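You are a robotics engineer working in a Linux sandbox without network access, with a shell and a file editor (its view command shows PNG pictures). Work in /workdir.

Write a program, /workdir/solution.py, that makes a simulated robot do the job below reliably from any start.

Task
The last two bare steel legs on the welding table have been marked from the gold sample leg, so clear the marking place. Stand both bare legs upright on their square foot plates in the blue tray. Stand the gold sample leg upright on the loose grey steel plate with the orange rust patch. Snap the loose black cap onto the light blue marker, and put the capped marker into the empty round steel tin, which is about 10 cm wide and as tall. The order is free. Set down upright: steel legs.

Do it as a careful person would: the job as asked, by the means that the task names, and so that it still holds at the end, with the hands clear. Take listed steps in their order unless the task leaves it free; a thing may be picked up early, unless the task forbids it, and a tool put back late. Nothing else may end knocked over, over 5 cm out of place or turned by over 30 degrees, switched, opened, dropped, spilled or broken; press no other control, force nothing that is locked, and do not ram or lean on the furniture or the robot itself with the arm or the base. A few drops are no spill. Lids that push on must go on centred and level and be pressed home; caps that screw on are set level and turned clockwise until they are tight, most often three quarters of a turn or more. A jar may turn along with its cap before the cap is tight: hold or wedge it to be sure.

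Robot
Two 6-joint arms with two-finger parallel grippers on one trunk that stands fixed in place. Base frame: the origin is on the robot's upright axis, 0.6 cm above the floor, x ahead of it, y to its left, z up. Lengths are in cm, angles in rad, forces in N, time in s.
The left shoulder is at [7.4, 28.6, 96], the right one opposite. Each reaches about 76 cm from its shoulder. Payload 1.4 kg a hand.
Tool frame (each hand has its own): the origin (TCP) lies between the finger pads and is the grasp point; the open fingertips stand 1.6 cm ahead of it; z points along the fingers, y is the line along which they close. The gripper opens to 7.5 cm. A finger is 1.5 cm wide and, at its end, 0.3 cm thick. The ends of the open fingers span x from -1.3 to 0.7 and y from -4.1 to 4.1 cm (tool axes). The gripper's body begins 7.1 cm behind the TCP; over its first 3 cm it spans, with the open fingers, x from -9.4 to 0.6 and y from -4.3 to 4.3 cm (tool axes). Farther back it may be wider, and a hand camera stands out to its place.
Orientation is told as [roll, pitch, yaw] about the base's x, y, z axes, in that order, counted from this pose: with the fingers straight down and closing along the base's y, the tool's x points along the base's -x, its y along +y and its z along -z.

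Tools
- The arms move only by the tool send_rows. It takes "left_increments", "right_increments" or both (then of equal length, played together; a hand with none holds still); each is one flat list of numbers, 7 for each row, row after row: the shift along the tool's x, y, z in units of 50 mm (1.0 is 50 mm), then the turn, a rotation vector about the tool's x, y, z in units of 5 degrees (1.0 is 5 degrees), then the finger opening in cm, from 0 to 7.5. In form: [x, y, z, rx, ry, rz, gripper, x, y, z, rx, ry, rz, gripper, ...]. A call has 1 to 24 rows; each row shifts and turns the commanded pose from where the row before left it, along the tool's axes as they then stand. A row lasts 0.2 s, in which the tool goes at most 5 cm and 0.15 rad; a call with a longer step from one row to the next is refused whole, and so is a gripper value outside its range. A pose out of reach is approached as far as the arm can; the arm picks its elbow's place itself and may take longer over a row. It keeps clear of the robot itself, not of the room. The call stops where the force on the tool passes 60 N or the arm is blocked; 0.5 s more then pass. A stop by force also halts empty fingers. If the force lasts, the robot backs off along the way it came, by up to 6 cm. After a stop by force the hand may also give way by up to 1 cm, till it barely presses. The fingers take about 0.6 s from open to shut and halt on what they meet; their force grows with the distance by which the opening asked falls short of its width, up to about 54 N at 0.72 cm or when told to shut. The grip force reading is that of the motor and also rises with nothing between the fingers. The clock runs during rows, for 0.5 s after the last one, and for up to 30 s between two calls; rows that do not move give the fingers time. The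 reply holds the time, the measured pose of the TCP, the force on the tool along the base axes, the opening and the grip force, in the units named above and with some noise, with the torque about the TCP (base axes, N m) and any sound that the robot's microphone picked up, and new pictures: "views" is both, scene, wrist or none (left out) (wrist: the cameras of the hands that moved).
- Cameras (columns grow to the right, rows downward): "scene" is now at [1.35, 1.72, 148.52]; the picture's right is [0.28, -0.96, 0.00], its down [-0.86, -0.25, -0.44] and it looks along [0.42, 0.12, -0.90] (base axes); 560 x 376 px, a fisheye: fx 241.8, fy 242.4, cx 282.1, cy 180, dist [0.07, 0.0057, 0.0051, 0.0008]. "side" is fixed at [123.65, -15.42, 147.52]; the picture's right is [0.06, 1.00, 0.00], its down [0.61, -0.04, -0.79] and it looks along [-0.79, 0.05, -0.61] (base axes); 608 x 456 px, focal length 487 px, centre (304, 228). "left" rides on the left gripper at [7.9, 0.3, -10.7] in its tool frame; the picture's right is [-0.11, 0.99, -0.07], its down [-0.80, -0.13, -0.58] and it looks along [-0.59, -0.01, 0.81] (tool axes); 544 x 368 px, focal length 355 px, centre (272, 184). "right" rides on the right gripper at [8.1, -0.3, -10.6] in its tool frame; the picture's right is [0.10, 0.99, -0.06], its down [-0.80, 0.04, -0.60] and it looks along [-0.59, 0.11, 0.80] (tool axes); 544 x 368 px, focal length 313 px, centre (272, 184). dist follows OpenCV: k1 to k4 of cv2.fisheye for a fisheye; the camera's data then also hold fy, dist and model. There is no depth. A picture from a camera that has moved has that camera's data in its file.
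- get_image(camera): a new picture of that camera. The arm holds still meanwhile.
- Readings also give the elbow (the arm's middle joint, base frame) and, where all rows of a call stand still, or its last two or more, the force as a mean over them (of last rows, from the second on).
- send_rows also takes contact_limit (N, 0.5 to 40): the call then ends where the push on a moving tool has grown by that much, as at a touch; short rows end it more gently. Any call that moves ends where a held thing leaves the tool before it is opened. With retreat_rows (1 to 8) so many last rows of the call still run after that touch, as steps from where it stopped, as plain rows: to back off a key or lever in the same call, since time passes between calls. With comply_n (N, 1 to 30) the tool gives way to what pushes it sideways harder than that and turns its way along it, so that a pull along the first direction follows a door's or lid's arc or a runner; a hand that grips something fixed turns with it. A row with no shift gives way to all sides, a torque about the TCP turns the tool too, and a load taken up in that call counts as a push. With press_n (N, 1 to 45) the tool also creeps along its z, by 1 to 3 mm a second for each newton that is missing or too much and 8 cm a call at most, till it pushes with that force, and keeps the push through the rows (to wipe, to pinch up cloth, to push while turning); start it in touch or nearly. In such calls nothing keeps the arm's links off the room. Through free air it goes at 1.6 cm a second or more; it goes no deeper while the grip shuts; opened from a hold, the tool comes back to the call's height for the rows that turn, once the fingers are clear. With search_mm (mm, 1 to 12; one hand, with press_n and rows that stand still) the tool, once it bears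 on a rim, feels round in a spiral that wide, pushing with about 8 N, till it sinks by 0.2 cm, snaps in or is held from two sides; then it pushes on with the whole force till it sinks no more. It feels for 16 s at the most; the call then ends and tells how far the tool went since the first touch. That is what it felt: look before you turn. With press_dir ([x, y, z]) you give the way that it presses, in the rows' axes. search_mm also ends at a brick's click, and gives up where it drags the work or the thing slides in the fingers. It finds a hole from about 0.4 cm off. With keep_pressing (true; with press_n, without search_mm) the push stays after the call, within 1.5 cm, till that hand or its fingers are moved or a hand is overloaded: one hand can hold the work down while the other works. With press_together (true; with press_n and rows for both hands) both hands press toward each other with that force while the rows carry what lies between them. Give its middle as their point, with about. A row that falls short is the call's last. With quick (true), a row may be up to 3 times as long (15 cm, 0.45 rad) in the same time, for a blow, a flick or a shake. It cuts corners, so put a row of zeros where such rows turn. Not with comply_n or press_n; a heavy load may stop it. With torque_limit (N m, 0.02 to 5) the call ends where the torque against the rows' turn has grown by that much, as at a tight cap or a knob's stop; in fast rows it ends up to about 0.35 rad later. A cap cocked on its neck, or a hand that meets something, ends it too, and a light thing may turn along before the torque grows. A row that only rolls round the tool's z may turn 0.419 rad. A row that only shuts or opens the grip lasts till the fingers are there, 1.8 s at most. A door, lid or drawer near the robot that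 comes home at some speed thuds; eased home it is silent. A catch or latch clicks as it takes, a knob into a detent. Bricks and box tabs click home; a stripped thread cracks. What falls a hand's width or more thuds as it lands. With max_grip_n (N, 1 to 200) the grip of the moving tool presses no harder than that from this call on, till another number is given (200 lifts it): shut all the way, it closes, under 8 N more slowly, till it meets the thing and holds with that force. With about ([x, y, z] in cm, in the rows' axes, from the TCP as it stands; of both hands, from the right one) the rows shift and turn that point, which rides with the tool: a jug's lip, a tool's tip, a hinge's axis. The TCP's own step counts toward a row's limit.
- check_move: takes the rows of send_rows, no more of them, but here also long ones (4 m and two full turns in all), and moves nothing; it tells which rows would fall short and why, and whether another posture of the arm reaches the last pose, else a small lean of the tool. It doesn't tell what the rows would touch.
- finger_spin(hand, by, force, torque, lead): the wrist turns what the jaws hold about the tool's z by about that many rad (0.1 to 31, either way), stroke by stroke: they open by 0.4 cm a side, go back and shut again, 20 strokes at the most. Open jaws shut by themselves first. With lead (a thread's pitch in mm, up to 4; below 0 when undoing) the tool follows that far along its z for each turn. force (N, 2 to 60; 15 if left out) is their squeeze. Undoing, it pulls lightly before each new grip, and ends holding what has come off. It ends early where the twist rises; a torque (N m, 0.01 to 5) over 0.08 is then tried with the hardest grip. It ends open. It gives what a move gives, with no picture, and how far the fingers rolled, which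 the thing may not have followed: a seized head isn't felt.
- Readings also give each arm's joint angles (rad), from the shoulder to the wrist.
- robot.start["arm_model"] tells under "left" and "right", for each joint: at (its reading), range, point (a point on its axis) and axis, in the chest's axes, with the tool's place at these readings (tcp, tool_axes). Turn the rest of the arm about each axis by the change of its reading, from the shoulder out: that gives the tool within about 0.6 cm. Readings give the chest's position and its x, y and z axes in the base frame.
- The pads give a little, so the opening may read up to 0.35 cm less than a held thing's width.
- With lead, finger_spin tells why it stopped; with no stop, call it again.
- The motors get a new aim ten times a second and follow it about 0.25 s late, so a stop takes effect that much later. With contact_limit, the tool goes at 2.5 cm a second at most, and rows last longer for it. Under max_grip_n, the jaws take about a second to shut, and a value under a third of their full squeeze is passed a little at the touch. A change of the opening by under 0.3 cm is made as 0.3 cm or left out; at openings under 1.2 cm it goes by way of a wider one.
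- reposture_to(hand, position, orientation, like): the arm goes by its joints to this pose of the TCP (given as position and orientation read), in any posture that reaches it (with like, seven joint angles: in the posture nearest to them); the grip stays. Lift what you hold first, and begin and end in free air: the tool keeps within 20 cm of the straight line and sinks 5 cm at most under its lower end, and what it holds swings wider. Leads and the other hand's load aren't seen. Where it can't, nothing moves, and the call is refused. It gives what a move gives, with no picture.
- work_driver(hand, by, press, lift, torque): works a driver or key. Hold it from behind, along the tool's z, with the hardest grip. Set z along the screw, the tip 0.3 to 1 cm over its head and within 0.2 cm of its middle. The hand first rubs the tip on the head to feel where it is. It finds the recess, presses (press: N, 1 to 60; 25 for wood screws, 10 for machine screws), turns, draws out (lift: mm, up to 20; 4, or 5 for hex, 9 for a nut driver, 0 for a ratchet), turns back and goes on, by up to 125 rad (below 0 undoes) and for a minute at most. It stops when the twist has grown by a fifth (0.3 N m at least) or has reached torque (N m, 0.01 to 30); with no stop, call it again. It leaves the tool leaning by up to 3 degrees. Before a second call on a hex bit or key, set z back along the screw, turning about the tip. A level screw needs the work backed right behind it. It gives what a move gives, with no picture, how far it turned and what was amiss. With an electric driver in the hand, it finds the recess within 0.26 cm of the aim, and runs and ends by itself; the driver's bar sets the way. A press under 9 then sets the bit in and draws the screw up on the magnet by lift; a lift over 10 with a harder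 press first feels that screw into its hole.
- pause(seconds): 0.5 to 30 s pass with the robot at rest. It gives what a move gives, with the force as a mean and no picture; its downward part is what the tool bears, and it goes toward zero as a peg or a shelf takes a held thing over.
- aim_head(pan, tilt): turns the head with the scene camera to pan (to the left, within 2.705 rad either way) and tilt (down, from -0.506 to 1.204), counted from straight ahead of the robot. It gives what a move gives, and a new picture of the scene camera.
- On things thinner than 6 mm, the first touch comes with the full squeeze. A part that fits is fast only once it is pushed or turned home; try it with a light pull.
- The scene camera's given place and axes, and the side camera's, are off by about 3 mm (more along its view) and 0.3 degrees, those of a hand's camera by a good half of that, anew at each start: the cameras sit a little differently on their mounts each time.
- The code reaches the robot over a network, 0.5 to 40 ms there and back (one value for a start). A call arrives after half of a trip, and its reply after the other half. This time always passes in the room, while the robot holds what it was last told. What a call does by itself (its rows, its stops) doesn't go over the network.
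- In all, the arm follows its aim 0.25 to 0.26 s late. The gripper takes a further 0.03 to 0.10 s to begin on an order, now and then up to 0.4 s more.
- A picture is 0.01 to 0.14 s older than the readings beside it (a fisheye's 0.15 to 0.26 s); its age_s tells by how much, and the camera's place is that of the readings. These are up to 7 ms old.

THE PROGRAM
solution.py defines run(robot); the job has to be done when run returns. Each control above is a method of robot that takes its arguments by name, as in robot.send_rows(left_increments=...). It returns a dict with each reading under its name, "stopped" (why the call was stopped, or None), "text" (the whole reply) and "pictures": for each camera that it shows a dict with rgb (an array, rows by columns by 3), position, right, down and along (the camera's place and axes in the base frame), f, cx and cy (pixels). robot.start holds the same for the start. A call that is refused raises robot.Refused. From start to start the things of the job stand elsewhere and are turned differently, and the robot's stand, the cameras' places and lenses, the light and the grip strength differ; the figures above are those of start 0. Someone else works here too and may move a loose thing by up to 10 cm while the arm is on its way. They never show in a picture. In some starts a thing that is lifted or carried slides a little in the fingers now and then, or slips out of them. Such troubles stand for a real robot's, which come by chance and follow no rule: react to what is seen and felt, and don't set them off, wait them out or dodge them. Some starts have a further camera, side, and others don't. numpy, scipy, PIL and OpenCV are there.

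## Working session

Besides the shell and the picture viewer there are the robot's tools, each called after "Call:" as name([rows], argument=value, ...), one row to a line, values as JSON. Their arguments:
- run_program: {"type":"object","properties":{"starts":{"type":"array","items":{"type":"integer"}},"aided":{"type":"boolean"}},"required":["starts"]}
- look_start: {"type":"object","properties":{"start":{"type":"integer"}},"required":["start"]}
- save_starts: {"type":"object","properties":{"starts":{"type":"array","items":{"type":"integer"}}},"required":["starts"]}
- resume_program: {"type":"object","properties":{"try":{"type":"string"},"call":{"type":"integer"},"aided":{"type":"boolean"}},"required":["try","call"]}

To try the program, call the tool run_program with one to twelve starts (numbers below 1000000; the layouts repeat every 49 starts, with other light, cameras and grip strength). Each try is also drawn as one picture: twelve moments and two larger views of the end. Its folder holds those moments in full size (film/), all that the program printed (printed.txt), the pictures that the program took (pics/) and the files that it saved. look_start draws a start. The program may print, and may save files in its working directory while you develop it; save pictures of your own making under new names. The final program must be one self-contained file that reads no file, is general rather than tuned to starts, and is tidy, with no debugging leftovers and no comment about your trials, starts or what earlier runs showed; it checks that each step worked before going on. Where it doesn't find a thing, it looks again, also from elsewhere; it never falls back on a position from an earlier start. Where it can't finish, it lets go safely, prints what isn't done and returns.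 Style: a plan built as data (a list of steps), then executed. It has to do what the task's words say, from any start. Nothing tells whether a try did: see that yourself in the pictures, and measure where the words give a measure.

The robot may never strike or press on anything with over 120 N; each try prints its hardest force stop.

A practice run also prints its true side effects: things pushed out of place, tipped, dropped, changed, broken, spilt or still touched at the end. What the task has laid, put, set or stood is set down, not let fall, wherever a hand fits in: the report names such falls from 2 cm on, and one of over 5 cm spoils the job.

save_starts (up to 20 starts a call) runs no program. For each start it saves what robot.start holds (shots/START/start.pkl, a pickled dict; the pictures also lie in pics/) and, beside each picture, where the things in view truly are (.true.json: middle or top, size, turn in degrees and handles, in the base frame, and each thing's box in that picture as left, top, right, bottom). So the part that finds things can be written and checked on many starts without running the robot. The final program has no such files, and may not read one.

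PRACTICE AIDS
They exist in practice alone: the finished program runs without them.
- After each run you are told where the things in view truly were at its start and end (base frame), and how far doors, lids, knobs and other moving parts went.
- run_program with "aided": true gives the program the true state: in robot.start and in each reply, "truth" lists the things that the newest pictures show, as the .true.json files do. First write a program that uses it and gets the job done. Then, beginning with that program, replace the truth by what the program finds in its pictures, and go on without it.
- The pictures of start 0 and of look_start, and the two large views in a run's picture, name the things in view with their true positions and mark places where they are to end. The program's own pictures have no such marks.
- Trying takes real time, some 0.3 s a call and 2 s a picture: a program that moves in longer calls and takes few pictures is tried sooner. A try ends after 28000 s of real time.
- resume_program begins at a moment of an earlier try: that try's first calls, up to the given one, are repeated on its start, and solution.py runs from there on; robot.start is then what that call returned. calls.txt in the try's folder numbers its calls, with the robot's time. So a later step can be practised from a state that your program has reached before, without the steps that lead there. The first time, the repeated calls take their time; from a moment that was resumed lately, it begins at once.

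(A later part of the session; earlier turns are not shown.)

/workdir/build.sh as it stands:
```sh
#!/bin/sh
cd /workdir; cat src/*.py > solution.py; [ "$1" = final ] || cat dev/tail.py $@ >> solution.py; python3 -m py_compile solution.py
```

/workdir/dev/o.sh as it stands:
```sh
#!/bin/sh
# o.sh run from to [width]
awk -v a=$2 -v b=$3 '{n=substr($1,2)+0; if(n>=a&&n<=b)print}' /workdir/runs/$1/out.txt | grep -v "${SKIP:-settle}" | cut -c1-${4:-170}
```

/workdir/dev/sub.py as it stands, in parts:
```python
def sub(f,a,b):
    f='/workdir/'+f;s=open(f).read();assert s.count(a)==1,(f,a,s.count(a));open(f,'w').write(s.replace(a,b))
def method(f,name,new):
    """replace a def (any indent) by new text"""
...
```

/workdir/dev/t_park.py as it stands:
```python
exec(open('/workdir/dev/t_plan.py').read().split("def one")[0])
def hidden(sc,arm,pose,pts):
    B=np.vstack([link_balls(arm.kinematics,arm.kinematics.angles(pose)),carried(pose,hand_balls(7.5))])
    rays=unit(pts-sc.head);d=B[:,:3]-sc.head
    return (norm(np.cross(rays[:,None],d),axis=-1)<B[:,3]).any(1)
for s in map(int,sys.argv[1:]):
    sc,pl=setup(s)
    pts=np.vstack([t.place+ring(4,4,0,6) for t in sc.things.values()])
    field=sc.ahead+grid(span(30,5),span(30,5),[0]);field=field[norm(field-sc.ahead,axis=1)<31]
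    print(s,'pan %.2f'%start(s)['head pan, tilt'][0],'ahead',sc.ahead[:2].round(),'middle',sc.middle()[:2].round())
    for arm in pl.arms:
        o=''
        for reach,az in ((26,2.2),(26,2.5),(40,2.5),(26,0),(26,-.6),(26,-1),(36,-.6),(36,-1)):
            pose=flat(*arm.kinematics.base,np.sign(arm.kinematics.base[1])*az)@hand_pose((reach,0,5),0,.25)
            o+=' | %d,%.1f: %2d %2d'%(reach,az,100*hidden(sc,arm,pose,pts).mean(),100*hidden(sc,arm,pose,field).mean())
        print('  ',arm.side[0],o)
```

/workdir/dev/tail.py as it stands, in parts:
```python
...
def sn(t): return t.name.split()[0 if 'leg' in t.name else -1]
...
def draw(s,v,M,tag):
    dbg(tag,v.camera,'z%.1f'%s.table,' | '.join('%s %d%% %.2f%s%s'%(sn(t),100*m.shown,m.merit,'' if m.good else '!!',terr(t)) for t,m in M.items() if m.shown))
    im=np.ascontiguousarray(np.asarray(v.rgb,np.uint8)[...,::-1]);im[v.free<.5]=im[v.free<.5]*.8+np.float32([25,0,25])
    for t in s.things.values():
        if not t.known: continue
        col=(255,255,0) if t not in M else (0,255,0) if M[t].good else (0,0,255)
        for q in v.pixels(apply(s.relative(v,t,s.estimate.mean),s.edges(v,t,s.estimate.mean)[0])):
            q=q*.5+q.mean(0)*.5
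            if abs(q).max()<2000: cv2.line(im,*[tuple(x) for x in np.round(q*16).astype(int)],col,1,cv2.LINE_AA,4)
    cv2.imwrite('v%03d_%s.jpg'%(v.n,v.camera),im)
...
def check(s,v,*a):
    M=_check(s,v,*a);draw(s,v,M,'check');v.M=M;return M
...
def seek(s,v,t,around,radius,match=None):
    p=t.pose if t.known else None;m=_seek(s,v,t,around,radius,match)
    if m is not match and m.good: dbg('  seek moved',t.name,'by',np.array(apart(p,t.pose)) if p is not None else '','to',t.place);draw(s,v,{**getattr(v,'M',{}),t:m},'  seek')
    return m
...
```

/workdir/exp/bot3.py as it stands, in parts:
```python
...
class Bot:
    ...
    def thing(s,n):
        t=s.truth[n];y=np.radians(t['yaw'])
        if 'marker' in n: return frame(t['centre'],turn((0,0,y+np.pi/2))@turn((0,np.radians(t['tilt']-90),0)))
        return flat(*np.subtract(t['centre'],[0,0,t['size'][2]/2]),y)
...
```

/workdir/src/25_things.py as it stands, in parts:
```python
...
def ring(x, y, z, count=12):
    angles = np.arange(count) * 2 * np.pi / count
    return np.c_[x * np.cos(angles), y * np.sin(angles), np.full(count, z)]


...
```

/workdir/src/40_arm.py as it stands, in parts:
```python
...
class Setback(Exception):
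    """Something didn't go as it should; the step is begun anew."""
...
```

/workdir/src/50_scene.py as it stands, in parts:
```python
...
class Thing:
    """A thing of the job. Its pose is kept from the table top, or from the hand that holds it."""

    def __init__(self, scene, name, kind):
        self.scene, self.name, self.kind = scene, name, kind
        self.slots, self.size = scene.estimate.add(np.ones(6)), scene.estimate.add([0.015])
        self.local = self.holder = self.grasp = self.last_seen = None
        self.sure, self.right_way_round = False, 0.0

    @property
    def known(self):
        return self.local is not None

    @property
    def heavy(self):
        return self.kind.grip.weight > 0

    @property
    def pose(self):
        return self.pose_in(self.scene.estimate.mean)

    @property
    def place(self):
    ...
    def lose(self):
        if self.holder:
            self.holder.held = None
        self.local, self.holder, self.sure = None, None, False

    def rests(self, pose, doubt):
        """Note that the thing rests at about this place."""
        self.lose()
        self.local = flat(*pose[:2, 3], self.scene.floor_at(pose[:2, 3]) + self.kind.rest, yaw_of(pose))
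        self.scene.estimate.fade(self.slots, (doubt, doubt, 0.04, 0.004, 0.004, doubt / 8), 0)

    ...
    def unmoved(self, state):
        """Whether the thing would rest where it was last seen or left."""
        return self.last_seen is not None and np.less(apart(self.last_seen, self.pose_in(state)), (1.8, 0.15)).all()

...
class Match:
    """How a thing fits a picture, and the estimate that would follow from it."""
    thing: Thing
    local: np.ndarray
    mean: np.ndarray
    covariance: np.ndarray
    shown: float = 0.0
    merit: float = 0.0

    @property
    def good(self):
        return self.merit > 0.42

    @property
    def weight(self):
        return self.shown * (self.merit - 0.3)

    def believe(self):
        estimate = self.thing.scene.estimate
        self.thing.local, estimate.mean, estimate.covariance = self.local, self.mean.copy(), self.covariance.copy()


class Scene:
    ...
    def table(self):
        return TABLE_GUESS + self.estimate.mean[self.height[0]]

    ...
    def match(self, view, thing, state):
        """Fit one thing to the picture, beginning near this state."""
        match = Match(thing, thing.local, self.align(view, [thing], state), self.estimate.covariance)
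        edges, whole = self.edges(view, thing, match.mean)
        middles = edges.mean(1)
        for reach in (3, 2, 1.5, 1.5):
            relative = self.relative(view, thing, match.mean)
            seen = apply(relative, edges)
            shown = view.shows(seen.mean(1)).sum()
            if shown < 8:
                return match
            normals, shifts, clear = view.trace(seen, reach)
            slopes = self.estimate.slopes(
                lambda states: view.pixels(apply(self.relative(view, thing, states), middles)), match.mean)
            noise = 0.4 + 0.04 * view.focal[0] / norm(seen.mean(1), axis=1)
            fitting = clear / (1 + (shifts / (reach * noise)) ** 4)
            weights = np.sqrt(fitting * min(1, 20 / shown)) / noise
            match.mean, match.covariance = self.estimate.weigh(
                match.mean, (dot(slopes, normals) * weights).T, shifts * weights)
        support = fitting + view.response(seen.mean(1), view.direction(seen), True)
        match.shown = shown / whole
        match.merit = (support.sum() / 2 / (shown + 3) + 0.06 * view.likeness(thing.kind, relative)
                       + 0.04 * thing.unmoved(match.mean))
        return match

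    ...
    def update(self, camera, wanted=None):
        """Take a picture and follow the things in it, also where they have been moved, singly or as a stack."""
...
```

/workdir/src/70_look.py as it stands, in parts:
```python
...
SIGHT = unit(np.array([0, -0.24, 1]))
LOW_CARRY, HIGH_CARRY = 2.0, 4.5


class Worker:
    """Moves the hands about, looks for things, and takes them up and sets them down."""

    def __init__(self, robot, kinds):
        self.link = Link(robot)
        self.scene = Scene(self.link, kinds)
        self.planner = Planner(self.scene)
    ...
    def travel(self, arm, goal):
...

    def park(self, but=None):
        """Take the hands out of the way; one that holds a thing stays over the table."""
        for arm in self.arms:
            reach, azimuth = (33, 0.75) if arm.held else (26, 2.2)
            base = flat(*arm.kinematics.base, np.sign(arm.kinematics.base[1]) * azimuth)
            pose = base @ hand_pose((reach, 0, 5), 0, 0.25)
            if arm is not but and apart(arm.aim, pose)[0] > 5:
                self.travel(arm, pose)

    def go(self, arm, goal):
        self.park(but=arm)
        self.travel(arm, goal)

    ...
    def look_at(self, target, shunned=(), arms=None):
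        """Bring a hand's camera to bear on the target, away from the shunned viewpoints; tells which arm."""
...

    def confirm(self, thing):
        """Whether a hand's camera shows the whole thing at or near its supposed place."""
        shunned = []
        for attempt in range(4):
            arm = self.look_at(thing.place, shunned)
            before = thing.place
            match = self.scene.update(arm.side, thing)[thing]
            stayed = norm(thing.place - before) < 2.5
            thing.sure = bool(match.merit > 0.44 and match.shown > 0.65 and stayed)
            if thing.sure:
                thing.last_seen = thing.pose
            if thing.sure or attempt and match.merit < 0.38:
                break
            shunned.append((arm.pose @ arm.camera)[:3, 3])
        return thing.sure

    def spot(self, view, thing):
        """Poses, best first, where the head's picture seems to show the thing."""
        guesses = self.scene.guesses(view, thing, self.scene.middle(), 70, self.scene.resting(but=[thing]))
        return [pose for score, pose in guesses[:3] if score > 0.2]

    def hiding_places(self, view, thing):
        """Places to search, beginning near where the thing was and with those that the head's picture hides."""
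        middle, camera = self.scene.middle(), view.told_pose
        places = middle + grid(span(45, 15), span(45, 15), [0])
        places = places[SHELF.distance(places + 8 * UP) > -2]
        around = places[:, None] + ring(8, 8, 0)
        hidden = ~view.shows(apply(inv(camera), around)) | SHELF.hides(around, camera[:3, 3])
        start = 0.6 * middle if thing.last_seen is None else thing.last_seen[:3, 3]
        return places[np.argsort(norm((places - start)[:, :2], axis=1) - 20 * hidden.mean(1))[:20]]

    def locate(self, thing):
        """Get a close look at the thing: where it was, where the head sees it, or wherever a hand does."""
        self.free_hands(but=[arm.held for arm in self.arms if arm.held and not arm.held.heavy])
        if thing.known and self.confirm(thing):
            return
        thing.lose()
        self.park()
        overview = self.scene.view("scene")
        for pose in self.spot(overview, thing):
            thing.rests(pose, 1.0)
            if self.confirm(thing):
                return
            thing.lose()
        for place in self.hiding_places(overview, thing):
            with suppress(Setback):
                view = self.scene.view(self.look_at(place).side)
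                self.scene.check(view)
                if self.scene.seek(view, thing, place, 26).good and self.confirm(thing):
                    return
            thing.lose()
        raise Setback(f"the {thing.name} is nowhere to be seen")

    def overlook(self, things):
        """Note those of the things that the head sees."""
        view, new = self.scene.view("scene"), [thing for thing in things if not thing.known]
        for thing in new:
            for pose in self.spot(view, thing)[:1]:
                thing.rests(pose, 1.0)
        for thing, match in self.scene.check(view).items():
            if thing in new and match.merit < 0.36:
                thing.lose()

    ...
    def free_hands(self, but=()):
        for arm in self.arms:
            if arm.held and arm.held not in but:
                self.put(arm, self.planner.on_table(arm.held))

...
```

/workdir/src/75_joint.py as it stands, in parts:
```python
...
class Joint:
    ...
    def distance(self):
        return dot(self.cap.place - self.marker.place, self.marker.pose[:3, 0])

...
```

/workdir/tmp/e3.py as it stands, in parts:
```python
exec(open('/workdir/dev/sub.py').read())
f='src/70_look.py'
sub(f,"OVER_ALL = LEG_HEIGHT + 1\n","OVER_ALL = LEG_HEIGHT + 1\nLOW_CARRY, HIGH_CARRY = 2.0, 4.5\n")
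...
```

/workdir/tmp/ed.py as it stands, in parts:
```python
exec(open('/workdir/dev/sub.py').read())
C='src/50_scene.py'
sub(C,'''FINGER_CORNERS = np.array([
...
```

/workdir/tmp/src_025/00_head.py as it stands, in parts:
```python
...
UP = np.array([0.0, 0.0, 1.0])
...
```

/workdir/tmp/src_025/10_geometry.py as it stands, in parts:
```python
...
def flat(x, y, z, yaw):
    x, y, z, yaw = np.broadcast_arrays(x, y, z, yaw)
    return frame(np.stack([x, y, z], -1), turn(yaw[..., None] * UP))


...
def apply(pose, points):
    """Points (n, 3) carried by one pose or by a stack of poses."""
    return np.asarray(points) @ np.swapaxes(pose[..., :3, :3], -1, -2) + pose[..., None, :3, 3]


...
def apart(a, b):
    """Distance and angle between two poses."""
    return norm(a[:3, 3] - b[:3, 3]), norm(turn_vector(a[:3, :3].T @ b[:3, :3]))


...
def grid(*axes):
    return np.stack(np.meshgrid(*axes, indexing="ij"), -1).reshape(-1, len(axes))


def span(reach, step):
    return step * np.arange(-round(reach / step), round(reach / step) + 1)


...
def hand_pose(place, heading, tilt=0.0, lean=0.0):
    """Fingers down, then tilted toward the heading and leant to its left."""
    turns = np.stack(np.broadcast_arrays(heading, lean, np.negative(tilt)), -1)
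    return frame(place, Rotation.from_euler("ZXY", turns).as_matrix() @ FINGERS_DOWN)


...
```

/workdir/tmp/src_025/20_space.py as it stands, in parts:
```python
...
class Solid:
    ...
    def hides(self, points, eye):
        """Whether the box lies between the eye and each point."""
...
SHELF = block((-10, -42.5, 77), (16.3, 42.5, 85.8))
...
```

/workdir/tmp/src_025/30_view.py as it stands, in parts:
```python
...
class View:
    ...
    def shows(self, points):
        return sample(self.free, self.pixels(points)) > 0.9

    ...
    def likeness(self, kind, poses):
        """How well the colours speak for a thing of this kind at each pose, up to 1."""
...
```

```bash
cd /workdir && export OPENBLAS_NUM_THREADS=1 && sed -i 's/for reach,az in .*:$/for reach,az in ((26,2.2),(40,2.5),(48,2.5),(45,0),(55,0),(48,-.4),(56,-.4),(50,-1)):/' dev/t_park.py && python3 dev/t_park.py 11 27 41 43 | grep -v "^   l"; sh dev/o.sh 026_start272 64 215 170 | grep -v "^ \|carry"| head -90
```

```text
11 pan -0.34 ahead [ 52. -18.] middle [ 37. -42.]
   r  | 26,2.2: 25  0 | 40,2.5:  0  0 | 48,2.5:  0  0 | 45,0.0: 25  2 | 55,0.0: 20  9 | 48,-0.4: 31 38 | 56,-0.4: 35 38 | 50,-1.0: 27 55
27 pan -0.67 ahead [ 43. -34.] middle [ 25. -58.]
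   r  | 26,2.2: 56  1 | 40,2.5: 25  0 | 48,2.5: 12  0 | 45,0.0: 29 29 | 55,0.0: 29 32 | 48,-0.4: 25 47 | 56,-0.4: 20 46 | 50,-1.0:  0 39
41 pan -0.41 ahead [ 50. -22.] middle [ 41. -31.]
   r  | 26,2.2:  4  0 | 40,2.5:  0  0 | 48,2.5:  0  0 | 45,0.0: 25  5 | 55,0.0: 29 11 | 48,-0.4: 31 38 | 56,-0.4: 33 42 | 50,-1.0: 56 56
43 pan -0.25 ahead [ 53. -14.] middle [ 43. -33.]
   r  | 26,2.2:  0  0 | 40,2.5:  0  0 | 48,2.5:  0  0 | 45,0.0: 31  0 | 55,0.0: 31  3 | 48,-0.4: 31 29 | 56,-0.4: 31 29 | 50,-1.0: 52 57
[64 190] check right z73.1 first 16% 0.49 e0.3/1 | plate 100% 0.28!! e53.0/0
[67 200] check right z73.1 
[69 205] check right z73.1 
[72 215] check right z73.1 marker 25% 0.34!! e22.1/-88 | cap 100% 0.60 e0.4/2
[72 215]   seek moved rusty plate by  to [  5.5  -46.62  73.05]
[72 215]   seek right z73.0 marker 25% 0.34!! e22.1/-88 | cap 100% 0.60 e0.4/2 | plate 83% 0.51 e0.3/0
[74 218] check right z73.0 cap 100% 0.61 e0.4/3 | plate 79% 0.54 e0.4/0
[74 218]     taper 0.8  e0.4/3
[74 218] > locate blue tray
[81 244] check left z73.0 cap 93% 0.61 e0.4/2
[83 247] check left z73.0 
[89 273] check right z73.0 cap 100% 0.59 e0.4/2 | plate 62% 0.54 e0.3/0
[92 282] check right z73.0 
[94 287] check right z73.0 tin 39% 0.62 e0.5/-2 | cap 75% 0.56 e0.4/1
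[97 296] check right z73.0 marker 72% 0.40!! e22.2/-88 | plate 83% 0.60 e0.4/0
[99 301] check right z73.0 marker 38% 0.32!! e22.2/-88 | plate 70% 0.58 e0.4/0
[99 301]   seek moved blue tray by  to [ 27.11 -77.69  72.97]
[99 301]   seek right z73.0 marker 38% 0.32!! e22.2/-88 | plate 70% 0.58 e0.3/0 | tray 31% 0.54 e0.6/0
[102 310] check right z73.0 tray 50% 0.59 e0.6/0 | first 9% 0.50 e0.5/0
[104 315] check right z73.0 tray 61% 0.57 e0.6/0 | marker 44% 0.36!! e22.2/-88
[106 322] check right z73.0 tray 81% 0.53 e0.6/0 | first 21% 0.51 e0.5/0
[106 322] > locate gold leg
[113 345] check left z73.0 tray 68% 0.57 e0.6/0 | cap 100% 0.62 e0.4/0
[115 348] check left z73.0 tray 20% 0.40!! e0.6/0
[121 374] check right z72.9 tray 16% 0.47 e0.5/0 | cap 100% 0.61 e0.5/0 | plate 83% 0.51 e0.3/0
[124 386] check right z72.9 
[127 395] check right z72.9 tin 20% 0.34!! e0.5/-2 | cap 100% 0.60 e0.5/0
[129 401] check right z72.9 
[132 411] check right z72.9 tray 43% 0.56 e0.4/0 | marker 63% 0.38!! e22.2/-88 | plate 66% 0.49 e0.4/0
[134 417] check right z72.9 plate 58% 0.57 e0.4/0
[136 424] check right z73.0 marker 83% 0.49 e22.6/-85 | plate 70% 0.58 e0.5/0
[138 431] check right z73.0 
[142 450] check right z73.0 
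[147 470] check right z73.0 
[150 478] check right z73.0 tray 69% 0.63 e0.4/0 | marker 52% 0.39!! e22.5/-85
[152 484] check right z72.9 first 52% 0.55 e0.5/0 | tin 51% 0.53 e0.5/-2
[154 489] check right z72.9 tin 44% 0.53 e0.5/-2
[157 500] check right z72.9 marker 100% 0.35!! e22.6/-85 | plate 33% 0.46 e0.5/0
[160 510] check right z72.9 tray 38% 0.60 e0.5/0
[160 510]   seek moved gold leg by  to [  5.17 -89.45  72.93]
[160 510]   seek right z72.9 tray 38% 0.60 e0.5/0 | gold 51% 0.52 e0.6/0
[162 513] check right z72.9 tray 33% 0.59 e0.6/0 | gold 100% 0.60 e0.6/0
[162 513] > locate second bare leg
[166 526] check right z72.9 tray 69% 0.60 e0.6/0 | second 73% 0.19!! e30.3/-85
[169 535] check right z73.0 tray 62% 0.63 e0.5/0 | second 97% 0.26!! e30.3/-85 | cap 100% 0.55 e0.5/0
[169 535]     taper 0.8  e0.5/0
[172 543] check right z73.0 tray 43% 0.63 e0.6/0 | gold 27% 0.49 e0.5/0 | second 70% 0.23!! e41.3/78
[174 550] check right z73.0 tray 39% 0.64 e0.7/0 | first 35% 0.49 e0.4/0 | second 77% 0.25!! e41.3/78
[177 560] check right z73.0 second 97% 0.19!! e36.1/124 | tin 34% 0.61 e0.4/-2
[179 565] check right z73.0 first 27% 0.53 e0.3/0 | second 100% 0.37!! e36.1/124 | tin 62% 0.58 e0.3/-1
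[179 565]   seek moved second bare leg by [2.46 1.54] to [ 62.52 -20.45  72.91]
[179 565]   seek right z72.9 first 27% 0.53 e0.3/0 | second 100% 0.48 e36.7/-147 | tin 62% 0.58 e0.3/-1
[179 565] > stand first bare leg blue tray
[179 565] > locate blue tray
[182 574] check right z72.9 tray 46% 0.60 e0.7/0 | gold 23% 0.57 e0.6/0
[184 579] check right z72.9 tray 75% 0.59 e0.6/0 | gold 16% 0.52 e0.7/0 | first 17% 0.49 e0.4/1
[184 579] > locate first bare leg
[187 586] check right z72.9 first 100% 0.60 e0.4/1
[187 586] > take right first bare leg 
[189 592] check right z72.9 first 21% 0.60 e0.4/1
[198 605]     right fingers 0 -> None at [ 66.4  -62.65  86.91] htl [-0.71  1.06 -0.  ] err [0.05 0.03 0.22] lift 0.0 gap 1.60
[200 609]     right weigh -> None at [ 66.29 -62.62  88.53] htl [-0.71  1.04  0.  ] err [-0.06  0.06 -0.16] lift 7.5 gap 1.60
[200 609] > put right  blue tray
[210 626] check right z72.9 
[211 626] check scene z72.9 tray 58% 0.58 e0.6/0 | marker 100% 0.50 e23.3/-87 | gold 100% 0.70 e0.5/0 | second 100% 0.21!! e70.3/-106t2 | tin 100% 0.59 e0.3/-1 | cap 100%
```

```bash
cd /workdir && cat > /tmp/e.py <<'E'
exec(open('/workdir/dev/sub.py').read())
f='src/70_look.py'
method(f,'park','''
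    def park(self, but=None):
        """Take the hands out of the way; one that holds a thing stays over the table."""
        for arm in self.arms:
            pose = swung_out(arm, 33, 0.75) if arm.held else swung_out(arm, 26, 2.2)
            if arm is not but and apart(arm.aim, pose)[0] > 5:
                self.travel(arm, pose)
''')
sub(f,'''LOW_CARRY, HIGH_CARRY = 2.0, 4.5

''','''LOW_CARRY, HIGH_CARRY = 2.0, 4.5


def swung_out(arm, reach, azimuth):
    """A pose of the tool a little over the shoulder's height; the azimuth counts away from the other arm."""
    base = flat(*arm.kinematics.base, np.sign(arm.kinematics.base[1]) * azimuth)
    return base @ hand_pose((reach, 0, 5), 0, 0.25)

''')
method(f,'confirm','''
    def confirm(self, thing):
        """Whether a hand's camera shows the whole thing at or near its supposed place.
        Where it hasn't been seen before, that takes one clear look or several fair ones."""
        shunned, evidence = [], 0
        for attempt in range(4):
            arm = self.look_at(thing.place, shunned)
            before = thing.place
            match = self.scene.update(arm.side, thing)[thing]
            stayed = norm(thing.place - before) < 2.5
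            evidence = stayed * evidence + match.evidence
            needed = -0.03 if thing.unmoved(self.scene.estimate.mean) else 0.08
            thing.sure = bool(match.merit > 0.44 and match.shown > 0.65 and stayed and evidence > needed)
            if thing.sure:
                thing.last_seen = thing.pose
            if thing.sure or attempt and match.merit < 0.38:
                break
            shunned.append((arm.pose @ arm.camera)[:3, 3])
        return thing.sure

    def overviews(self):
        """Pictures from the head. Where the things lie off to one side, the arm on that side
        hides some of them, so it is then swung across the front."""
        self.park()
        yield self.scene.view("scene")
        for arm in self.arms:
            if not arm.held and self.scene.middle()[1] / arm.kinematics.base[1] > 0.8:
                self.go(arm, swung_out(arm, 50, -1.1))
                yield self.scene.view("scene")
''')
method(f,'locate','''
    def locate(self, thing):
        """Get a close look at the thing: where it was, where the head sees it, or wherever a hand does."""
        self.free_hands(but=[arm.held for arm in self.arms if arm.held and not arm.held.heavy])
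        if thing.known and self.confirm(thing):
            return
        thing.lose()
        overviews = []
        for view in self.overviews():
            overviews.append(view)
            for pose in self.spot(view, thing):
                thing.rests(pose, 1.0)
                if self.confirm(thing):
                    return
                thing.lose()
        for place in self.hiding_places(overviews, thing):
            with suppress(Setback):
                view = self.scene.view(self.look_at(place).side)
                self.scene.check(view)
                if self.scene.seek(view, thing, place, 26).good and self.confirm(thing):
                    return
            thing.lose()
        raise Setback(f"the {thing.name} is nowhere to be seen")
''')
method(f,'hiding_places','''
    def hiding_places(self, views, thing):
        """Places to search, beginning near where the thing was and with those that the head's pictures hide."""
        middle = self.scene.middle()
        places = middle + grid(span(45, 15), span(45, 15), [0])
        places = places[SHELF.distance(places + 8 * UP) > -2]
        around = places[:, None] + ring(8, 8, 0)
        shown = np.any([view.shows(apply(inv(view.told_pose), around)) for view in views], 0)
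        hidden = ~shown | SHELF.hides(around, self.scene.head)
        start = 0.6 * middle if thing.last_seen is None else thing.last_seen[:3, 3]
        return places[np.argsort(norm((places - start)[:, :2], axis=1) - 20 * hidden.mean(1))[:20]]
''')
sub(f,'''    def overlook(self, things):
        """Note those of the things that the head sees."""
        view, new = self.scene.view("scene"), [thing for thing in things if not thing.known]
''','''    def overlook(self, view, things):
        """Note those of the things that the head's picture shows."""
        new = [thing for thing in things if not thing.known]
''')
sub(f,'''        self.park()
        self.overlook(things[:1])
        self.overlook(things)
''','''        for view in self.overviews():
            self.overlook(view, things[:1])
            self.overlook(self.scene.view("scene"), things)
''')
f='src/50_scene.py'
sub(f,'''    merit: float = 0.0

''','''    merit: float = 0.0
    likeness: float = 0.0

''')
sub(f,'''    def believe(self):''','''    @property
    def evidence(self):
        """How much edges and colours together speak for its being this thing and no look-alike."""
        return self.shown * max(self.merit + 0.1 * max(self.likeness, 0) - 0.46, -0.08)

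    def believe(self):''')
sub(f,'''        match.shown = shown / whole
        match.merit = (support.sum() / 2 / (shown + 3) + 0.06 * view.likeness(thing.kind, relative)
                       + 0.04 * thing.unmoved(match.mean))
''','''        match.shown, match.likeness = shown / whole, view.likeness(thing.kind, relative)
        match.merit = support.sum() / 2 / (shown + 3) + 0.06 * match.likeness + 0.04 * thing.unmoved(match.mean)
''')
sub('dev/tail.py',"'%s %d%% %.2f%s%s'%(sn(t),100*m.shown,m.merit,","'%s %d%% %.2f/%d%s%s'%(sn(t),100*m.shown,m.merit,round(10*float(m.likeness)),")
E
python3 /tmp/e.py && ./build.sh
```

```text
(no output)
```

Call:
run_program(starts=[321,305,296,298,299,301,302,304,308,328,329,330], aided=true)

```text
start 321: the program ran to its end; ended at 177 s after 50 calls; force stops 0; side effects: none; picture: runs/027_start321/film.png
truly, at the start (base frame, cm): fresh steel leg middle [3.7, -67.6, 81.9], turned -66.0 degrees; blue steel tray top [26.7, -77.2, 73.2], turned -82.0 degrees; marked steel leg middle [65.6, -57.0, 81.9], turned 48.0 degrees; gold sample leg middle [4.8, -89.0, 81.9], turned -1.0 degrees; rusty plate middle [5.2, -46.6, 73.2], turned -173.0 degrees; marker middle [18.4, -50.4, 73.6], turned -158.0 degrees; quench tin middle [51.7, -32.2, 78.0], turned 61.0 degrees; marker cap middle [25.7, -42.6, 73.7], turned -176.0 degrees
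truly, at the end (base frame, cm): fresh steel leg middle [3.7, -67.6, 81.9], turned -66.0 degrees; blue steel tray top [26.7, -77.2, 73.2], turned -82.0 degrees; marked steel leg middle [65.6, -57.0, 81.9], turned 48.0 degrees; gold sample leg middle [4.8, -89.0, 81.9], turned -1.0 degrees; rusty plate middle [5.2, -46.6, 73.2], turned -173.0 degrees; marker middle [18.4, -50.4, 73.6], turned -158.0 degrees; quench tin middle [51.7, -32.2, 78.0], turned 61.0 degrees; tape scrap middle [-37.2, -60.0, 73.1], its own corners [[-36.1, -58.2, 73.0], [-39.3, -59.7, 73.4], [-38.3, -61.8, 73.4], [-35.1, -60.4, 73.0]], 100% lying open; slotted angle iron middle [-42.0, -72.8, 74.2], turned -161.0 degrees
5 setbacks; Not done: stand the first bare leg in the tray; stand the second bare leg in the tray; sna

start 305: the program ran to its end; ended at 343 s after 106 calls; force stops 0; side effects: none; picture: runs/027_start305/film.png
truly, at the start (base frame, cm): fresh steel leg middle [27.2, -58.4, 80.8], turned -125.0 degrees; blue steel tray top [55.1, -50.1, 72.2], turned -136.0 degrees; marked steel leg middle [74.3, -20.7, 80.8], turned -32.0 degrees; gold sample leg middle [34.8, -83.5, 80.8], turned -127.0 degrees; rusty plate middle [13.9, -49.8, 72.2], turned 47.0 degrees; marker middle [26.1, -37.4, 72.6], turned -132.0 degrees; quench tin middle [37.6, -11.1, 76.9], turned 14.0 degrees; marker cap middle [29.3, -24.1, 72.6], turned -142.0 degrees; slotted angle iron middle [-0.8, -86.8, 73.2], turned -108.0 degrees
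truly, at the end (base frame, cm): fresh steel leg middle [27.2, -58.4, 80.8], turned -125.0 degrees; blue steel tray top [55.1, -50.1, 72.2], turned -136.0 degrees; marked steel leg middle [74.3, -20.7, 80.8], turned -32.0 degrees; gold sample leg middle [34.8, -83.5, 80.8], turned -127.0 degrees; rusty plate middle [13.9, -49.8, 72.2], turned 47.0 degrees; marker middle [26.1, -37.4, 72.6], turned -132.0 degrees; quench tin middle [37.6, -11.1, 76.9], turned 14.0 degrees; tape scrap middle [-13.0, -73.8, 72.1], its own corners [[-13.1, -71.6, 71.9], [-15.0, -74.6, 72.4], [-13.0, -75.9, 72.4], [-11.1, -72.9, 71.9]], 100% lying open; slotted angle iron middle [-0.8, -86.8, 73.2], turned -108.0 degrees
5 setbacks; Not done: stand the first bare leg in the tray; stand the second bare leg in the tray; sna

start 296: the program ran to its end; ended at 867 s after 365 calls; force stops 0; side effects: none; picture: runs/027_start296/film.png
truly, at the start (base frame, cm): fresh steel leg middle [51.8, -31.6, 81.0], turned -105.0 degrees; blue steel tray top [67.6, -3.3, 72.4], turned -90.0 degrees; marked steel leg middle [52.3, 37.5, 81.0], turned 53.0 degrees; gold sample leg middle [70.4, -25.3, 81.0], turned 2.0 degrees; rusty plate middle [30.1, -22.2, 72.4], turned 60.0 degrees; marker middle [38.5, -6.2, 72.8], turned -105.0 degrees; quench tin middle [27.0, 13.7, 77.1], turned 128.0 degrees; marker cap middle [32.5, 0.3, 72.8], turned -94.0 degrees; tape scrap middle [41.1, -64.5, 72.3], its own corners [[39.5, -63.1, 72.2], [40.4, -66.5, 72.6], [42.7, -65.8, 72.6], [41.8, -62.4, 72.2]], 100% lying open
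truly, at the end (base frame, cm): fresh steel leg middle [64.9, -9.4, 81.4], turned -15.0 degrees; blue steel tray top [67.6, -3.4, 72.4], turned -90.0 degrees; marked steel leg middle [64.9, 2.1, 81.4], turned 0.0 degrees; gold sample leg middle [30.1, -22.1, 81.5], turned 60.0 degrees; rusty plate middle [30.1, -22.2, 72.4], turned 60.0 degrees; marker middle [26.3, 12.7, 78.8], turned 16.0 degrees; quench tin middle [27.0, 13.6, 77.1], turned 128.0 degrees
truly, parts that move: drill switch turns from 0 (shut) to 90 (open) degrees: 0 at the start, 0 to 0 on the way, 0 at the end; torch trigger slides from 0 (shut) to 5 (open) mm: -0 at the start, -0 to -0 on the way, -0 at the end; drill chuck turns from 0 (shut) to 360 (open) degrees: 0 at the start, 0 to 0 on the way, 0 at the end; drill feed lever turns from 0 (shut) to 150 (open) degrees: -0 at the start, -0 to -0 on the way, -0 at the end
3 setbacks; All steps are done.

start 298: the program ran to its end; ended at 995 s after 396 calls; force stops 0; side effects: none; picture: runs/027_start298/film.png
truly, at the start (base frame, cm): fresh steel leg middle [57.0, -33.6, 81.9], turned -83.0 degrees; blue steel tray top [69.7, 3.8, 73.2], turned 93.0 degrees; marked steel leg middle [39.8, 33.7, 81.9], turned 111.0 degrees; gold sample leg middle [70.4, -31.7, 81.9], turned -53.0 degrees; rusty plate middle [40.1, -21.9, 73.2], turned -157.0 degrees; marker middle [43.0, -11.2, 73.6], turned -95.0 degrees; quench tin middle [24.9, 20.4, 78.0], turned -111.0 degrees; marker cap middle [33.6, -1.0, 73.7], turned -85.0 degrees; tape scrap middle [51.6, -63.8, 73.2], its own corners [[49.7, -62.7, 73.0], [51.2, -65.9, 73.5], [53.4, -64.9, 73.5], [51.9, -61.7, 73.0]], 100% lying open
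truly, at the end (base frame, cm): fresh steel leg middle [67.5, -2.1, 82.3], turned -87.0 degrees; blue steel tray top [69.7, 3.8, 73.2], turned 93.0 degrees; marked steel leg middle [65.9, 8.8, 82.3], turned -177.0 degrees; gold sample leg middle [40.1, -21.9, 82.4], turned -66.0 degrees; rusty plate middle [40.0, -21.9, 73.2], turned -157.0 degrees; marker middle [24.9, 19.4, 79.7], turned -46.0 degrees; quench tin middle [25.0, 20.3, 78.0], turned -111.0 degrees
truly, parts that move: drill switch turns from 0 (shut) to 90 (open) degrees: 0 at the start, 0 to 0 on the way, 0 at the end; torch trigger slides from 0 (shut) to 5 (open) mm: -0 at the start, -0 to -0 on the way, -0 at the end; drill chuck turns from 0 (shut) to 360 (open) degrees: 0 at the start, 0 to 0 on the way, 0 at the end; drill quill slides from 0 (shut) to 53 (open) mm: -0 at the start, -0 to -0 on the way, -0 at the end
1 setbacks; All steps are done.

start 299: the program ran to its end; ended at 986 s after 415 calls; force stops 0; side effects: none; picture: runs/027_start299/film.png
truly, at the start (base frame, cm): fresh steel leg middle [43.3, -22.3, 81.5], turned -168.0 degrees; blue steel tray top [71.9, -0.1, 72.9], turned 170.0 degrees; marked steel leg middle [59.6, 29.7, 81.5], turned -57.0 degrees; gold sample leg middle [79.4, -26.9, 81.5], turned -11.0 degrees; rusty plate middle [27.6, -23.6, 72.9], turned 12.0 degrees; marker middle [45.2, -7.7, 73.3], turned -107.0 degrees; quench tin middle [35.6, 12.7, 77.6], turned 74.0 degrees; marker cap middle [36.5, 1.7, 73.4], turned -91.0 degrees; tape scrap middle [48.0, -62.5, 72.8], its own corners [[46.3, -61.2, 72.7], [47.4, -64.6, 73.1], [49.7, -63.8, 73.1], [48.6, -60.5, 72.7]], 100% lying open
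truly, at the end (base frame, cm): fresh steel leg middle [78.3, -4.0, 81.9], turned -99.0 degrees; blue steel tray top [71.9, -0.1, 72.9], turned 170.0 degrees; marked steel leg middle [67.3, 3.7, 81.9], turned -100.0 degrees; gold sample leg middle [27.6, -23.7, 82.0], turned 103.0 degrees; rusty plate middle [27.6, -23.6, 72.9], turned 12.0 degrees; marker middle [36.8, 14.4, 79.9], turned 57.0 degrees; quench tin middle [35.6, 12.8, 77.6], turned 74.0 degrees
truly, parts that move: torch trigger slides from 0 (shut) to 5 (open) mm: -0 at the start, -0 to -0 on the way, -0 at the end; drill switch turns from 0 (shut) to 90 (open) degrees: 0 at the start, 0 to 0 on the way, 0 at the end
1 setbacks; All steps are done.

start 301: the program ran to its end; ended at 733 s after 331 calls; force stops 0; side effects: none; picture: runs/027_start301/film.png
truly, at the start (base frame, cm): fresh steel leg middle [64.4, -29.7, 81.5], turned -99.0 degrees; blue steel tray top [72.4, -3.1, 72.8], turned -162.0 degrees; marked steel leg middle [62.7, 38.9, 81.5], turned 46.0 degrees; gold sample leg middle [79.3, -30.7, 81.5], turned -92.0 degrees; rusty plate middle [46.0, -29.9, 72.8], turned 115.0 degrees; marker middle [47.3, -11.2, 73.2], turned -73.0 degrees; quench tin middle [44.3, 17.3, 77.6], turned 115.0 degrees; marker cap middle [40.7, -4.8, 73.3], turned -88.0 degrees
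truly, at the end (base frame, cm): fresh steel leg middle [79.3, -3.8, 81.9], turned -71.0 degrees; blue steel tray top [72.4, -3.1, 72.8], turned -162.0 degrees; marked steel leg middle [66.0, -2.3, 81.9], turned -72.0 degrees; gold sample leg middle [46.0, -29.5, 82.0], turned -64.0 degrees; rusty plate middle [46.0, -29.9, 72.8], turned 115.0 degrees; marker middle [44.5, 17.0, 78.2], turned -16.0 degrees; quench tin middle [44.3, 17.3, 77.6], turned 115.0 degrees
truly, parts that move: drill switch turns from 0 (shut) to 90 (open) degrees: 0 at the start, 0 to 0 on the way, 0 at the end; drill chuck turns from 0 (shut) to 360 (open) degrees: 0 at the start, 0 to 0 on the way, 0 at the end; torch trigger slides from 0 (shut) to 5 (open) mm: -0 at the start, -0 to -0 on the way, -0 at the end; drill quill slides from 0 (shut) to 53 (open) mm: -0 at the start, -0 to -0 on the way, -0 at the end
0 setbacks; All steps are done.

start 302: the program ran to its end; ended at 667 s after 303 calls; force stops 0; side effects: none; picture: runs/027_start302/film.png
truly, at the start (base frame, cm): fresh steel leg middle [59.4, -20.6, 80.2], turned -16.0 degrees; blue steel tray top [73.2, -0.7, 71.6], turned 173.0 degrees; marked steel leg middle [55.0, 36.6, 80.2], turned 118.0 degrees; gold sample leg middle [74.2, -25.8, 80.2], turned 27.0 degrees; rusty plate middle [27.9, -19.9, 71.6], turned 83.0 degrees; marker middle [42.5, -6.4, 72.0], turned -69.0 degrees; quench tin middle [37.3, 22.0, 76.3], turned 142.0 degrees; marker cap middle [36.0, 0.0, 72.0], turned -88.0 degrees; tape scrap middle [51.2, -63.5, 71.5], its own corners [[49.5, -62.3, 71.4], [50.8, -65.5, 71.8], [53.0, -64.6, 71.8], [51.7, -61.4, 71.4]], 100% lying open
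truly, at the end (base frame, cm): fresh steel leg middle [79.0, -4.2, 80.6], turned -5.0 degrees; blue steel tray top [73.2, -0.6, 71.6], turned 174.0 degrees; marked steel leg middle [67.4, 3.2, 80.6], turned 174.0 degrees; gold sample leg middle [28.1, -18.2, 80.7], turned 83.0 degrees; rusty plate middle [27.9, -19.9, 71.6], turned 83.0 degrees; marker middle [37.4, 20.0, 78.5], turned -64.0 degrees; quench tin middle [37.3, 22.0, 76.3], turned 142.0 degrees
truly, parts that move: drill switch turns from 0 (shut) to 90 (open) degrees: 0 at the start, 0 to 0 on the way, 0 at the end; drill chuck turns from 0 (shut) to 360 (open) degrees: 0 at the start, 0 to 0 on the way, 0 at the end; torch trigger slides from 0 (shut) to 5 (open) mm: -0 at the start, -0 to -0 on the way, -0 at the end; drill feed lever turns from 0 (shut) to 150 (open) degrees: -0 at the start, -0 to -0 on the way, -0 at the end
0 setbacks; All steps are done.

start 304: the program ran to its end; ended at 1105 s after 479 calls; force stops 0; side effects: none; picture: runs/027_start304/film.png
truly, at the start (base frame, cm): fresh steel leg middle [55.6, -28.4, 80.2], turned -167.0 degrees; blue steel tray top [69.1, 2.2, 71.5], turned -174.0 degrees; marked steel leg middle [51.7, 38.1, 80.2], turned 50.0 degrees; gold sample leg middle [72.2, -19.0, 80.2], turned 174.0 degrees; rusty plate middle [28.3, -22.5, 71.5], turned -52.0 degrees; marker middle [46.5, -4.6, 71.9], turned -94.0 degrees; quench tin middle [39.0, 25.9, 76.3], turned -2.0 degrees; marker cap middle [38.0, 2.9, 72.0], turned -88.0 degrees; tape scrap middle [53.2, -60.6, 71.4], its own corners [[51.4, -59.4, 71.3], [52.7, -62.7, 71.7], [55.0, -61.8, 71.7], [53.6, -58.5, 71.3]], 100% lying open
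truly, at the end (base frame, cm): fresh steel leg middle [63.2, 3.6, 80.6], turned -97.0 degrees; blue steel tray top [69.0, 4.6, 71.5], turned -171.0 degrees; marked steel leg middle [75.9, 2.5, 80.6], turned -11.0 degrees; gold sample leg middle [28.1, -22.3, 80.7], turned 128.0 degrees; rusty plate middle [28.9, -22.1, 71.5], turned -52.0 degrees; marker middle [39.6, 28.1, 78.5], turned 79.0 degrees; quench tin middle [39.0, 25.9, 76.3], turned -2.0 degrees
truly, parts that move: torch trigger slides from 0 (shut) to 5 (open) mm: -0 at the start, -0 to -0 on the way, -0 at the end; drill switch turns from 0 (shut) to 90 (open) degrees: 0 at the start, 0 to 0 on the way, 0 at the end
3 setbacks; All steps are done.

start 308: the program ran to its end; ended at 2128 s after 713 calls; force stops 0; side effects: none; picture: runs/027_start308/film.png
truly, at the start (base frame, cm): fresh steel leg middle [50.3, -22.7, 81.6], turned -97.0 degrees; blue steel tray top [69.1, 4.8, 73.0], turned 155.0 degrees; marked steel leg middle [45.3, 29.8, 81.6], turned 123.0 degrees; gold sample leg middle [60.3, -40.3, 81.6], turned -167.0 degrees; rusty plate middle [21.6, -19.9, 73.0], turned 11.0 degrees; marker middle [40.6, -11.0, 73.4], turned -98.0 degrees; quench tin middle [43.5, 9.9, 77.7], turned -109.0 degrees; marker cap middle [32.8, -0.2, 73.4], turned -97.0 degrees; tape scrap middle [37.9, -65.3, 72.9], its own corners [[36.4, -63.8, 72.8], [37.1, -67.3, 73.2], [39.5, -66.7, 73.2], [38.7, -63.3, 72.8]], 100% lying open
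truly, at the end (base frame, cm): fresh steel leg middle [75.7, 5.1, 82.0], turned -115.0 degrees; blue steel tray top [69.1, 4.8, 73.0], turned 155.0 degrees; marked steel leg middle [63.6, 7.4, 82.0], turned 65.0 degrees; gold sample leg middle [22.9, -19.9, 82.1], turned -169.0 degrees; rusty plate middle [21.6, -19.9, 73.0], turned 11.0 degrees; marker middle [42.7, 9.0, 79.4], turned -37.0 degrees; quench tin middle [43.5, 9.9, 77.7], turned -109.0 degrees
truly, parts that move: drill switch turns from 0 (shut) to 90 (open) degrees: 0 at the start, 0 to 0 on the way, 0 at the end; torch trigger slides from 0 (shut) to 5 (open) mm: -0 at the start, -0 to -0 on the way, -0 at the end
3 setbacks; All steps are done.

start 328: the program ran to its end; ended at 896 s after 393 calls; force stops 0; side effects: none; picture: runs/027_start328/film.png
truly, at the start (base frame, cm): fresh steel leg middle [61.5, -28.8, 81.7], turned 132.0 degrees; blue steel tray top [68.2, -2.0, 73.1], turned 10.0 degrees; marked steel leg middle [50.7, 30.6, 81.7], turned 119.0 degrees; gold sample leg middle [77.0, -33.6, 81.7], turned -130.0 degrees; rusty plate middle [41.7, -24.8, 73.1], turned -72.0 degrees; marker middle [44.5, -10.2, 73.5], turned -80.0 degrees; quench tin middle [32.7, 16.9, 77.8], turned 74.0 degrees; marker cap middle [36.4, -4.7, 73.5], turned -85.0 degrees
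truly, at the end (base frame, cm): fresh steel leg middle [62.6, -6.0, 82.1], turned -170.0 degrees; blue steel tray top [68.2, -2.0, 73.1], turned 10.0 degrees; marked steel leg middle [74.8, -3.8, 82.1], turned 10.0 degrees; gold sample leg middle [41.7, -24.6, 82.2], turned -71.0 degrees; rusty plate middle [41.7, -24.8, 73.1], turned -72.0 degrees; marker middle [32.9, 14.5, 80.2], turned -78.0 degrees; quench tin middle [32.7, 16.9, 77.8], turned 74.0 degrees
truly, parts that move: drill switch turns from 0 (shut) to 90 (open) degrees: 0 at the start, 0 to 0 on the way, 0 at the end; drill chuck turns from 0 (shut) to 360 (open) degrees: 0 at the start, 0 to 0 on the way, 0 at the end; drill quill slides from 0 (shut) to 53 (open) mm: -0 at the start, -0 to -0 on the way, -0 at the end; drill feed lever turns from 0 (shut) to 150 (open) degrees: -0 at the start, -0 to -0 on the way, -0 at the end; torch trigger slides from 0 (shut) to 5 (open) mm: -0 at the start, -0 to -0 on the way, -0 at the end
1 setbacks; All steps are done.

start 329: the program ran to its end; ended at 744 s after 314 calls; force stops 0; side effects: none; picture: runs/027_start329/film.png
truly, at the start (base frame, cm): fresh steel leg middle [57.3, -30.1, 80.8], turned -31.0 degrees; blue steel tray top [67.5, -6.2, 72.1], turned 165.0 degrees; marked steel leg middle [55.9, 25.2, 80.8], turned 175.0 degrees; gold sample leg middle [77.8, -35.2, 80.8], turned -36.0 degrees; rusty plate middle [41.0, -36.2, 72.1], turned -36.0 degrees; marker middle [41.3, -15.0, 72.5], turned -93.0 degrees; quench tin middle [27.0, 10.4, 76.9], turned 122.0 degrees; marker cap middle [32.9, -7.3, 72.6], turned -96.0 degrees; tape scrap middle [39.2, -72.3, 72.1], its own corners [[37.6, -70.8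, 71.9], [38.4, -74.3, 72.4], [40.7, -73.7, 72.4], [39.9, -70.2, 71.9]], 100% lying open
truly, at the end (base frame, cm): fresh steel leg middle [73.3, -7.7, 81.2], turned -15.0 degrees; blue steel tray top [67.5, -6.2, 72.1], turned 165.0 degrees; marked steel leg middle [61.9, -4.8, 81.2], turned 165.0 degrees; gold sample leg middle [40.9, -36.2, 81.3], turned 53.0 degrees; rusty plate middle [41.0, -36.2, 72.1], turned -36.0 degrees; marker middle [26.4, 9.7, 78.6], turned -67.0 degrees; quench tin middle [27.0, 10.4, 76.9], turned 122.0 degrees
truly, parts that move: drill switch turns from 0 (shut) to 90 (open) degrees: 0 at the start, 0 to 0 on the way, 0 at the end; drill chuck turns from 0 (shut) to 360 (open) degrees: 0 at the start, 0 to 0 on the way, 0 at the end; torch trigger slides from 0 (shut) to 5 (open) mm: -0 at the start, -0 to -0 on the way, -0 at the end; drill feed lever turns from 0 (shut) to 150 (open) degrees: -0 at the start, -0 to -0 on the way, -0 at the end
0 setbacks; All steps are done.

start 330: the program ran to its end; ended at 743 s after 339 calls; force stops 0; side effects: none; picture: runs/027_start330/film.png
truly, at the start (base frame, cm): fresh steel leg middle [53.8, -25.7, 80.3], turned 105.0 degrees; blue steel tray top [63.7, -1.0, 71.7], turned 92.0 degrees; marked steel leg middle [53.5, 39.3, 80.3], turned 95.0 degrees; gold sample leg middle [69.4, -25.7, 80.3], turned 154.0 degrees; rusty plate middle [27.5, -22.6, 71.7], turned 96.0 degrees; marker middle [43.2, -7.5, 72.1], turned -105.0 degrees; quench tin middle [27.1, 16.7, 76.4], turned -175.0 degrees; marker cap middle [35.5, -0.4, 72.1], turned -91.0 degrees; tape scrap middle [47.2, -64.7, 71.6], its own corners [[45.5, -63.4, 71.4], [46.6,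 -66.7, 71.9], [48.9, -65.9, 71.9], [47.8, -62.6, 71.4]], 100% lying open
truly, at the end (base frame, cm): fresh steel leg middle [63.6, -6.9, 80.7], turned 91.0 degrees; blue steel tray top [63.7, -1.0, 71.7], turned 92.0 degrees; marked steel leg middle [60.8, 4.5, 80.7], turned 92.0 degrees; gold sample leg middle [27.4, -22.8, 80.8], turned -174.0 degrees; rusty plate middle [27.5, -22.6, 71.7], turned 96.0 degrees; marker middle [27.0, 14.5, 78.6], turned -83.0 degrees; quench tin middle [27.1, 16.5, 76.4], turned -175.0 degrees
truly, parts that move: drill switch turns from 0 (shut) to 90 (open) degrees: 0 at the start, 0 to 0 on the way, 0 at the end; torch trigger slides from 0 (shut) to 5 (open) mm: -0 at the start, -0 to -0 on the way, -0 at the end; drill chuck turns from 0 (shut) to 360 (open) degrees: 0 at the start, 0 to 0 on the way, 0 at the end; drill quill slides from 0 (shut) to 53 (open) mm: -0 at the start, -0 to -0 on the way, -0 at the end
0 setbacks; All steps are done.
```

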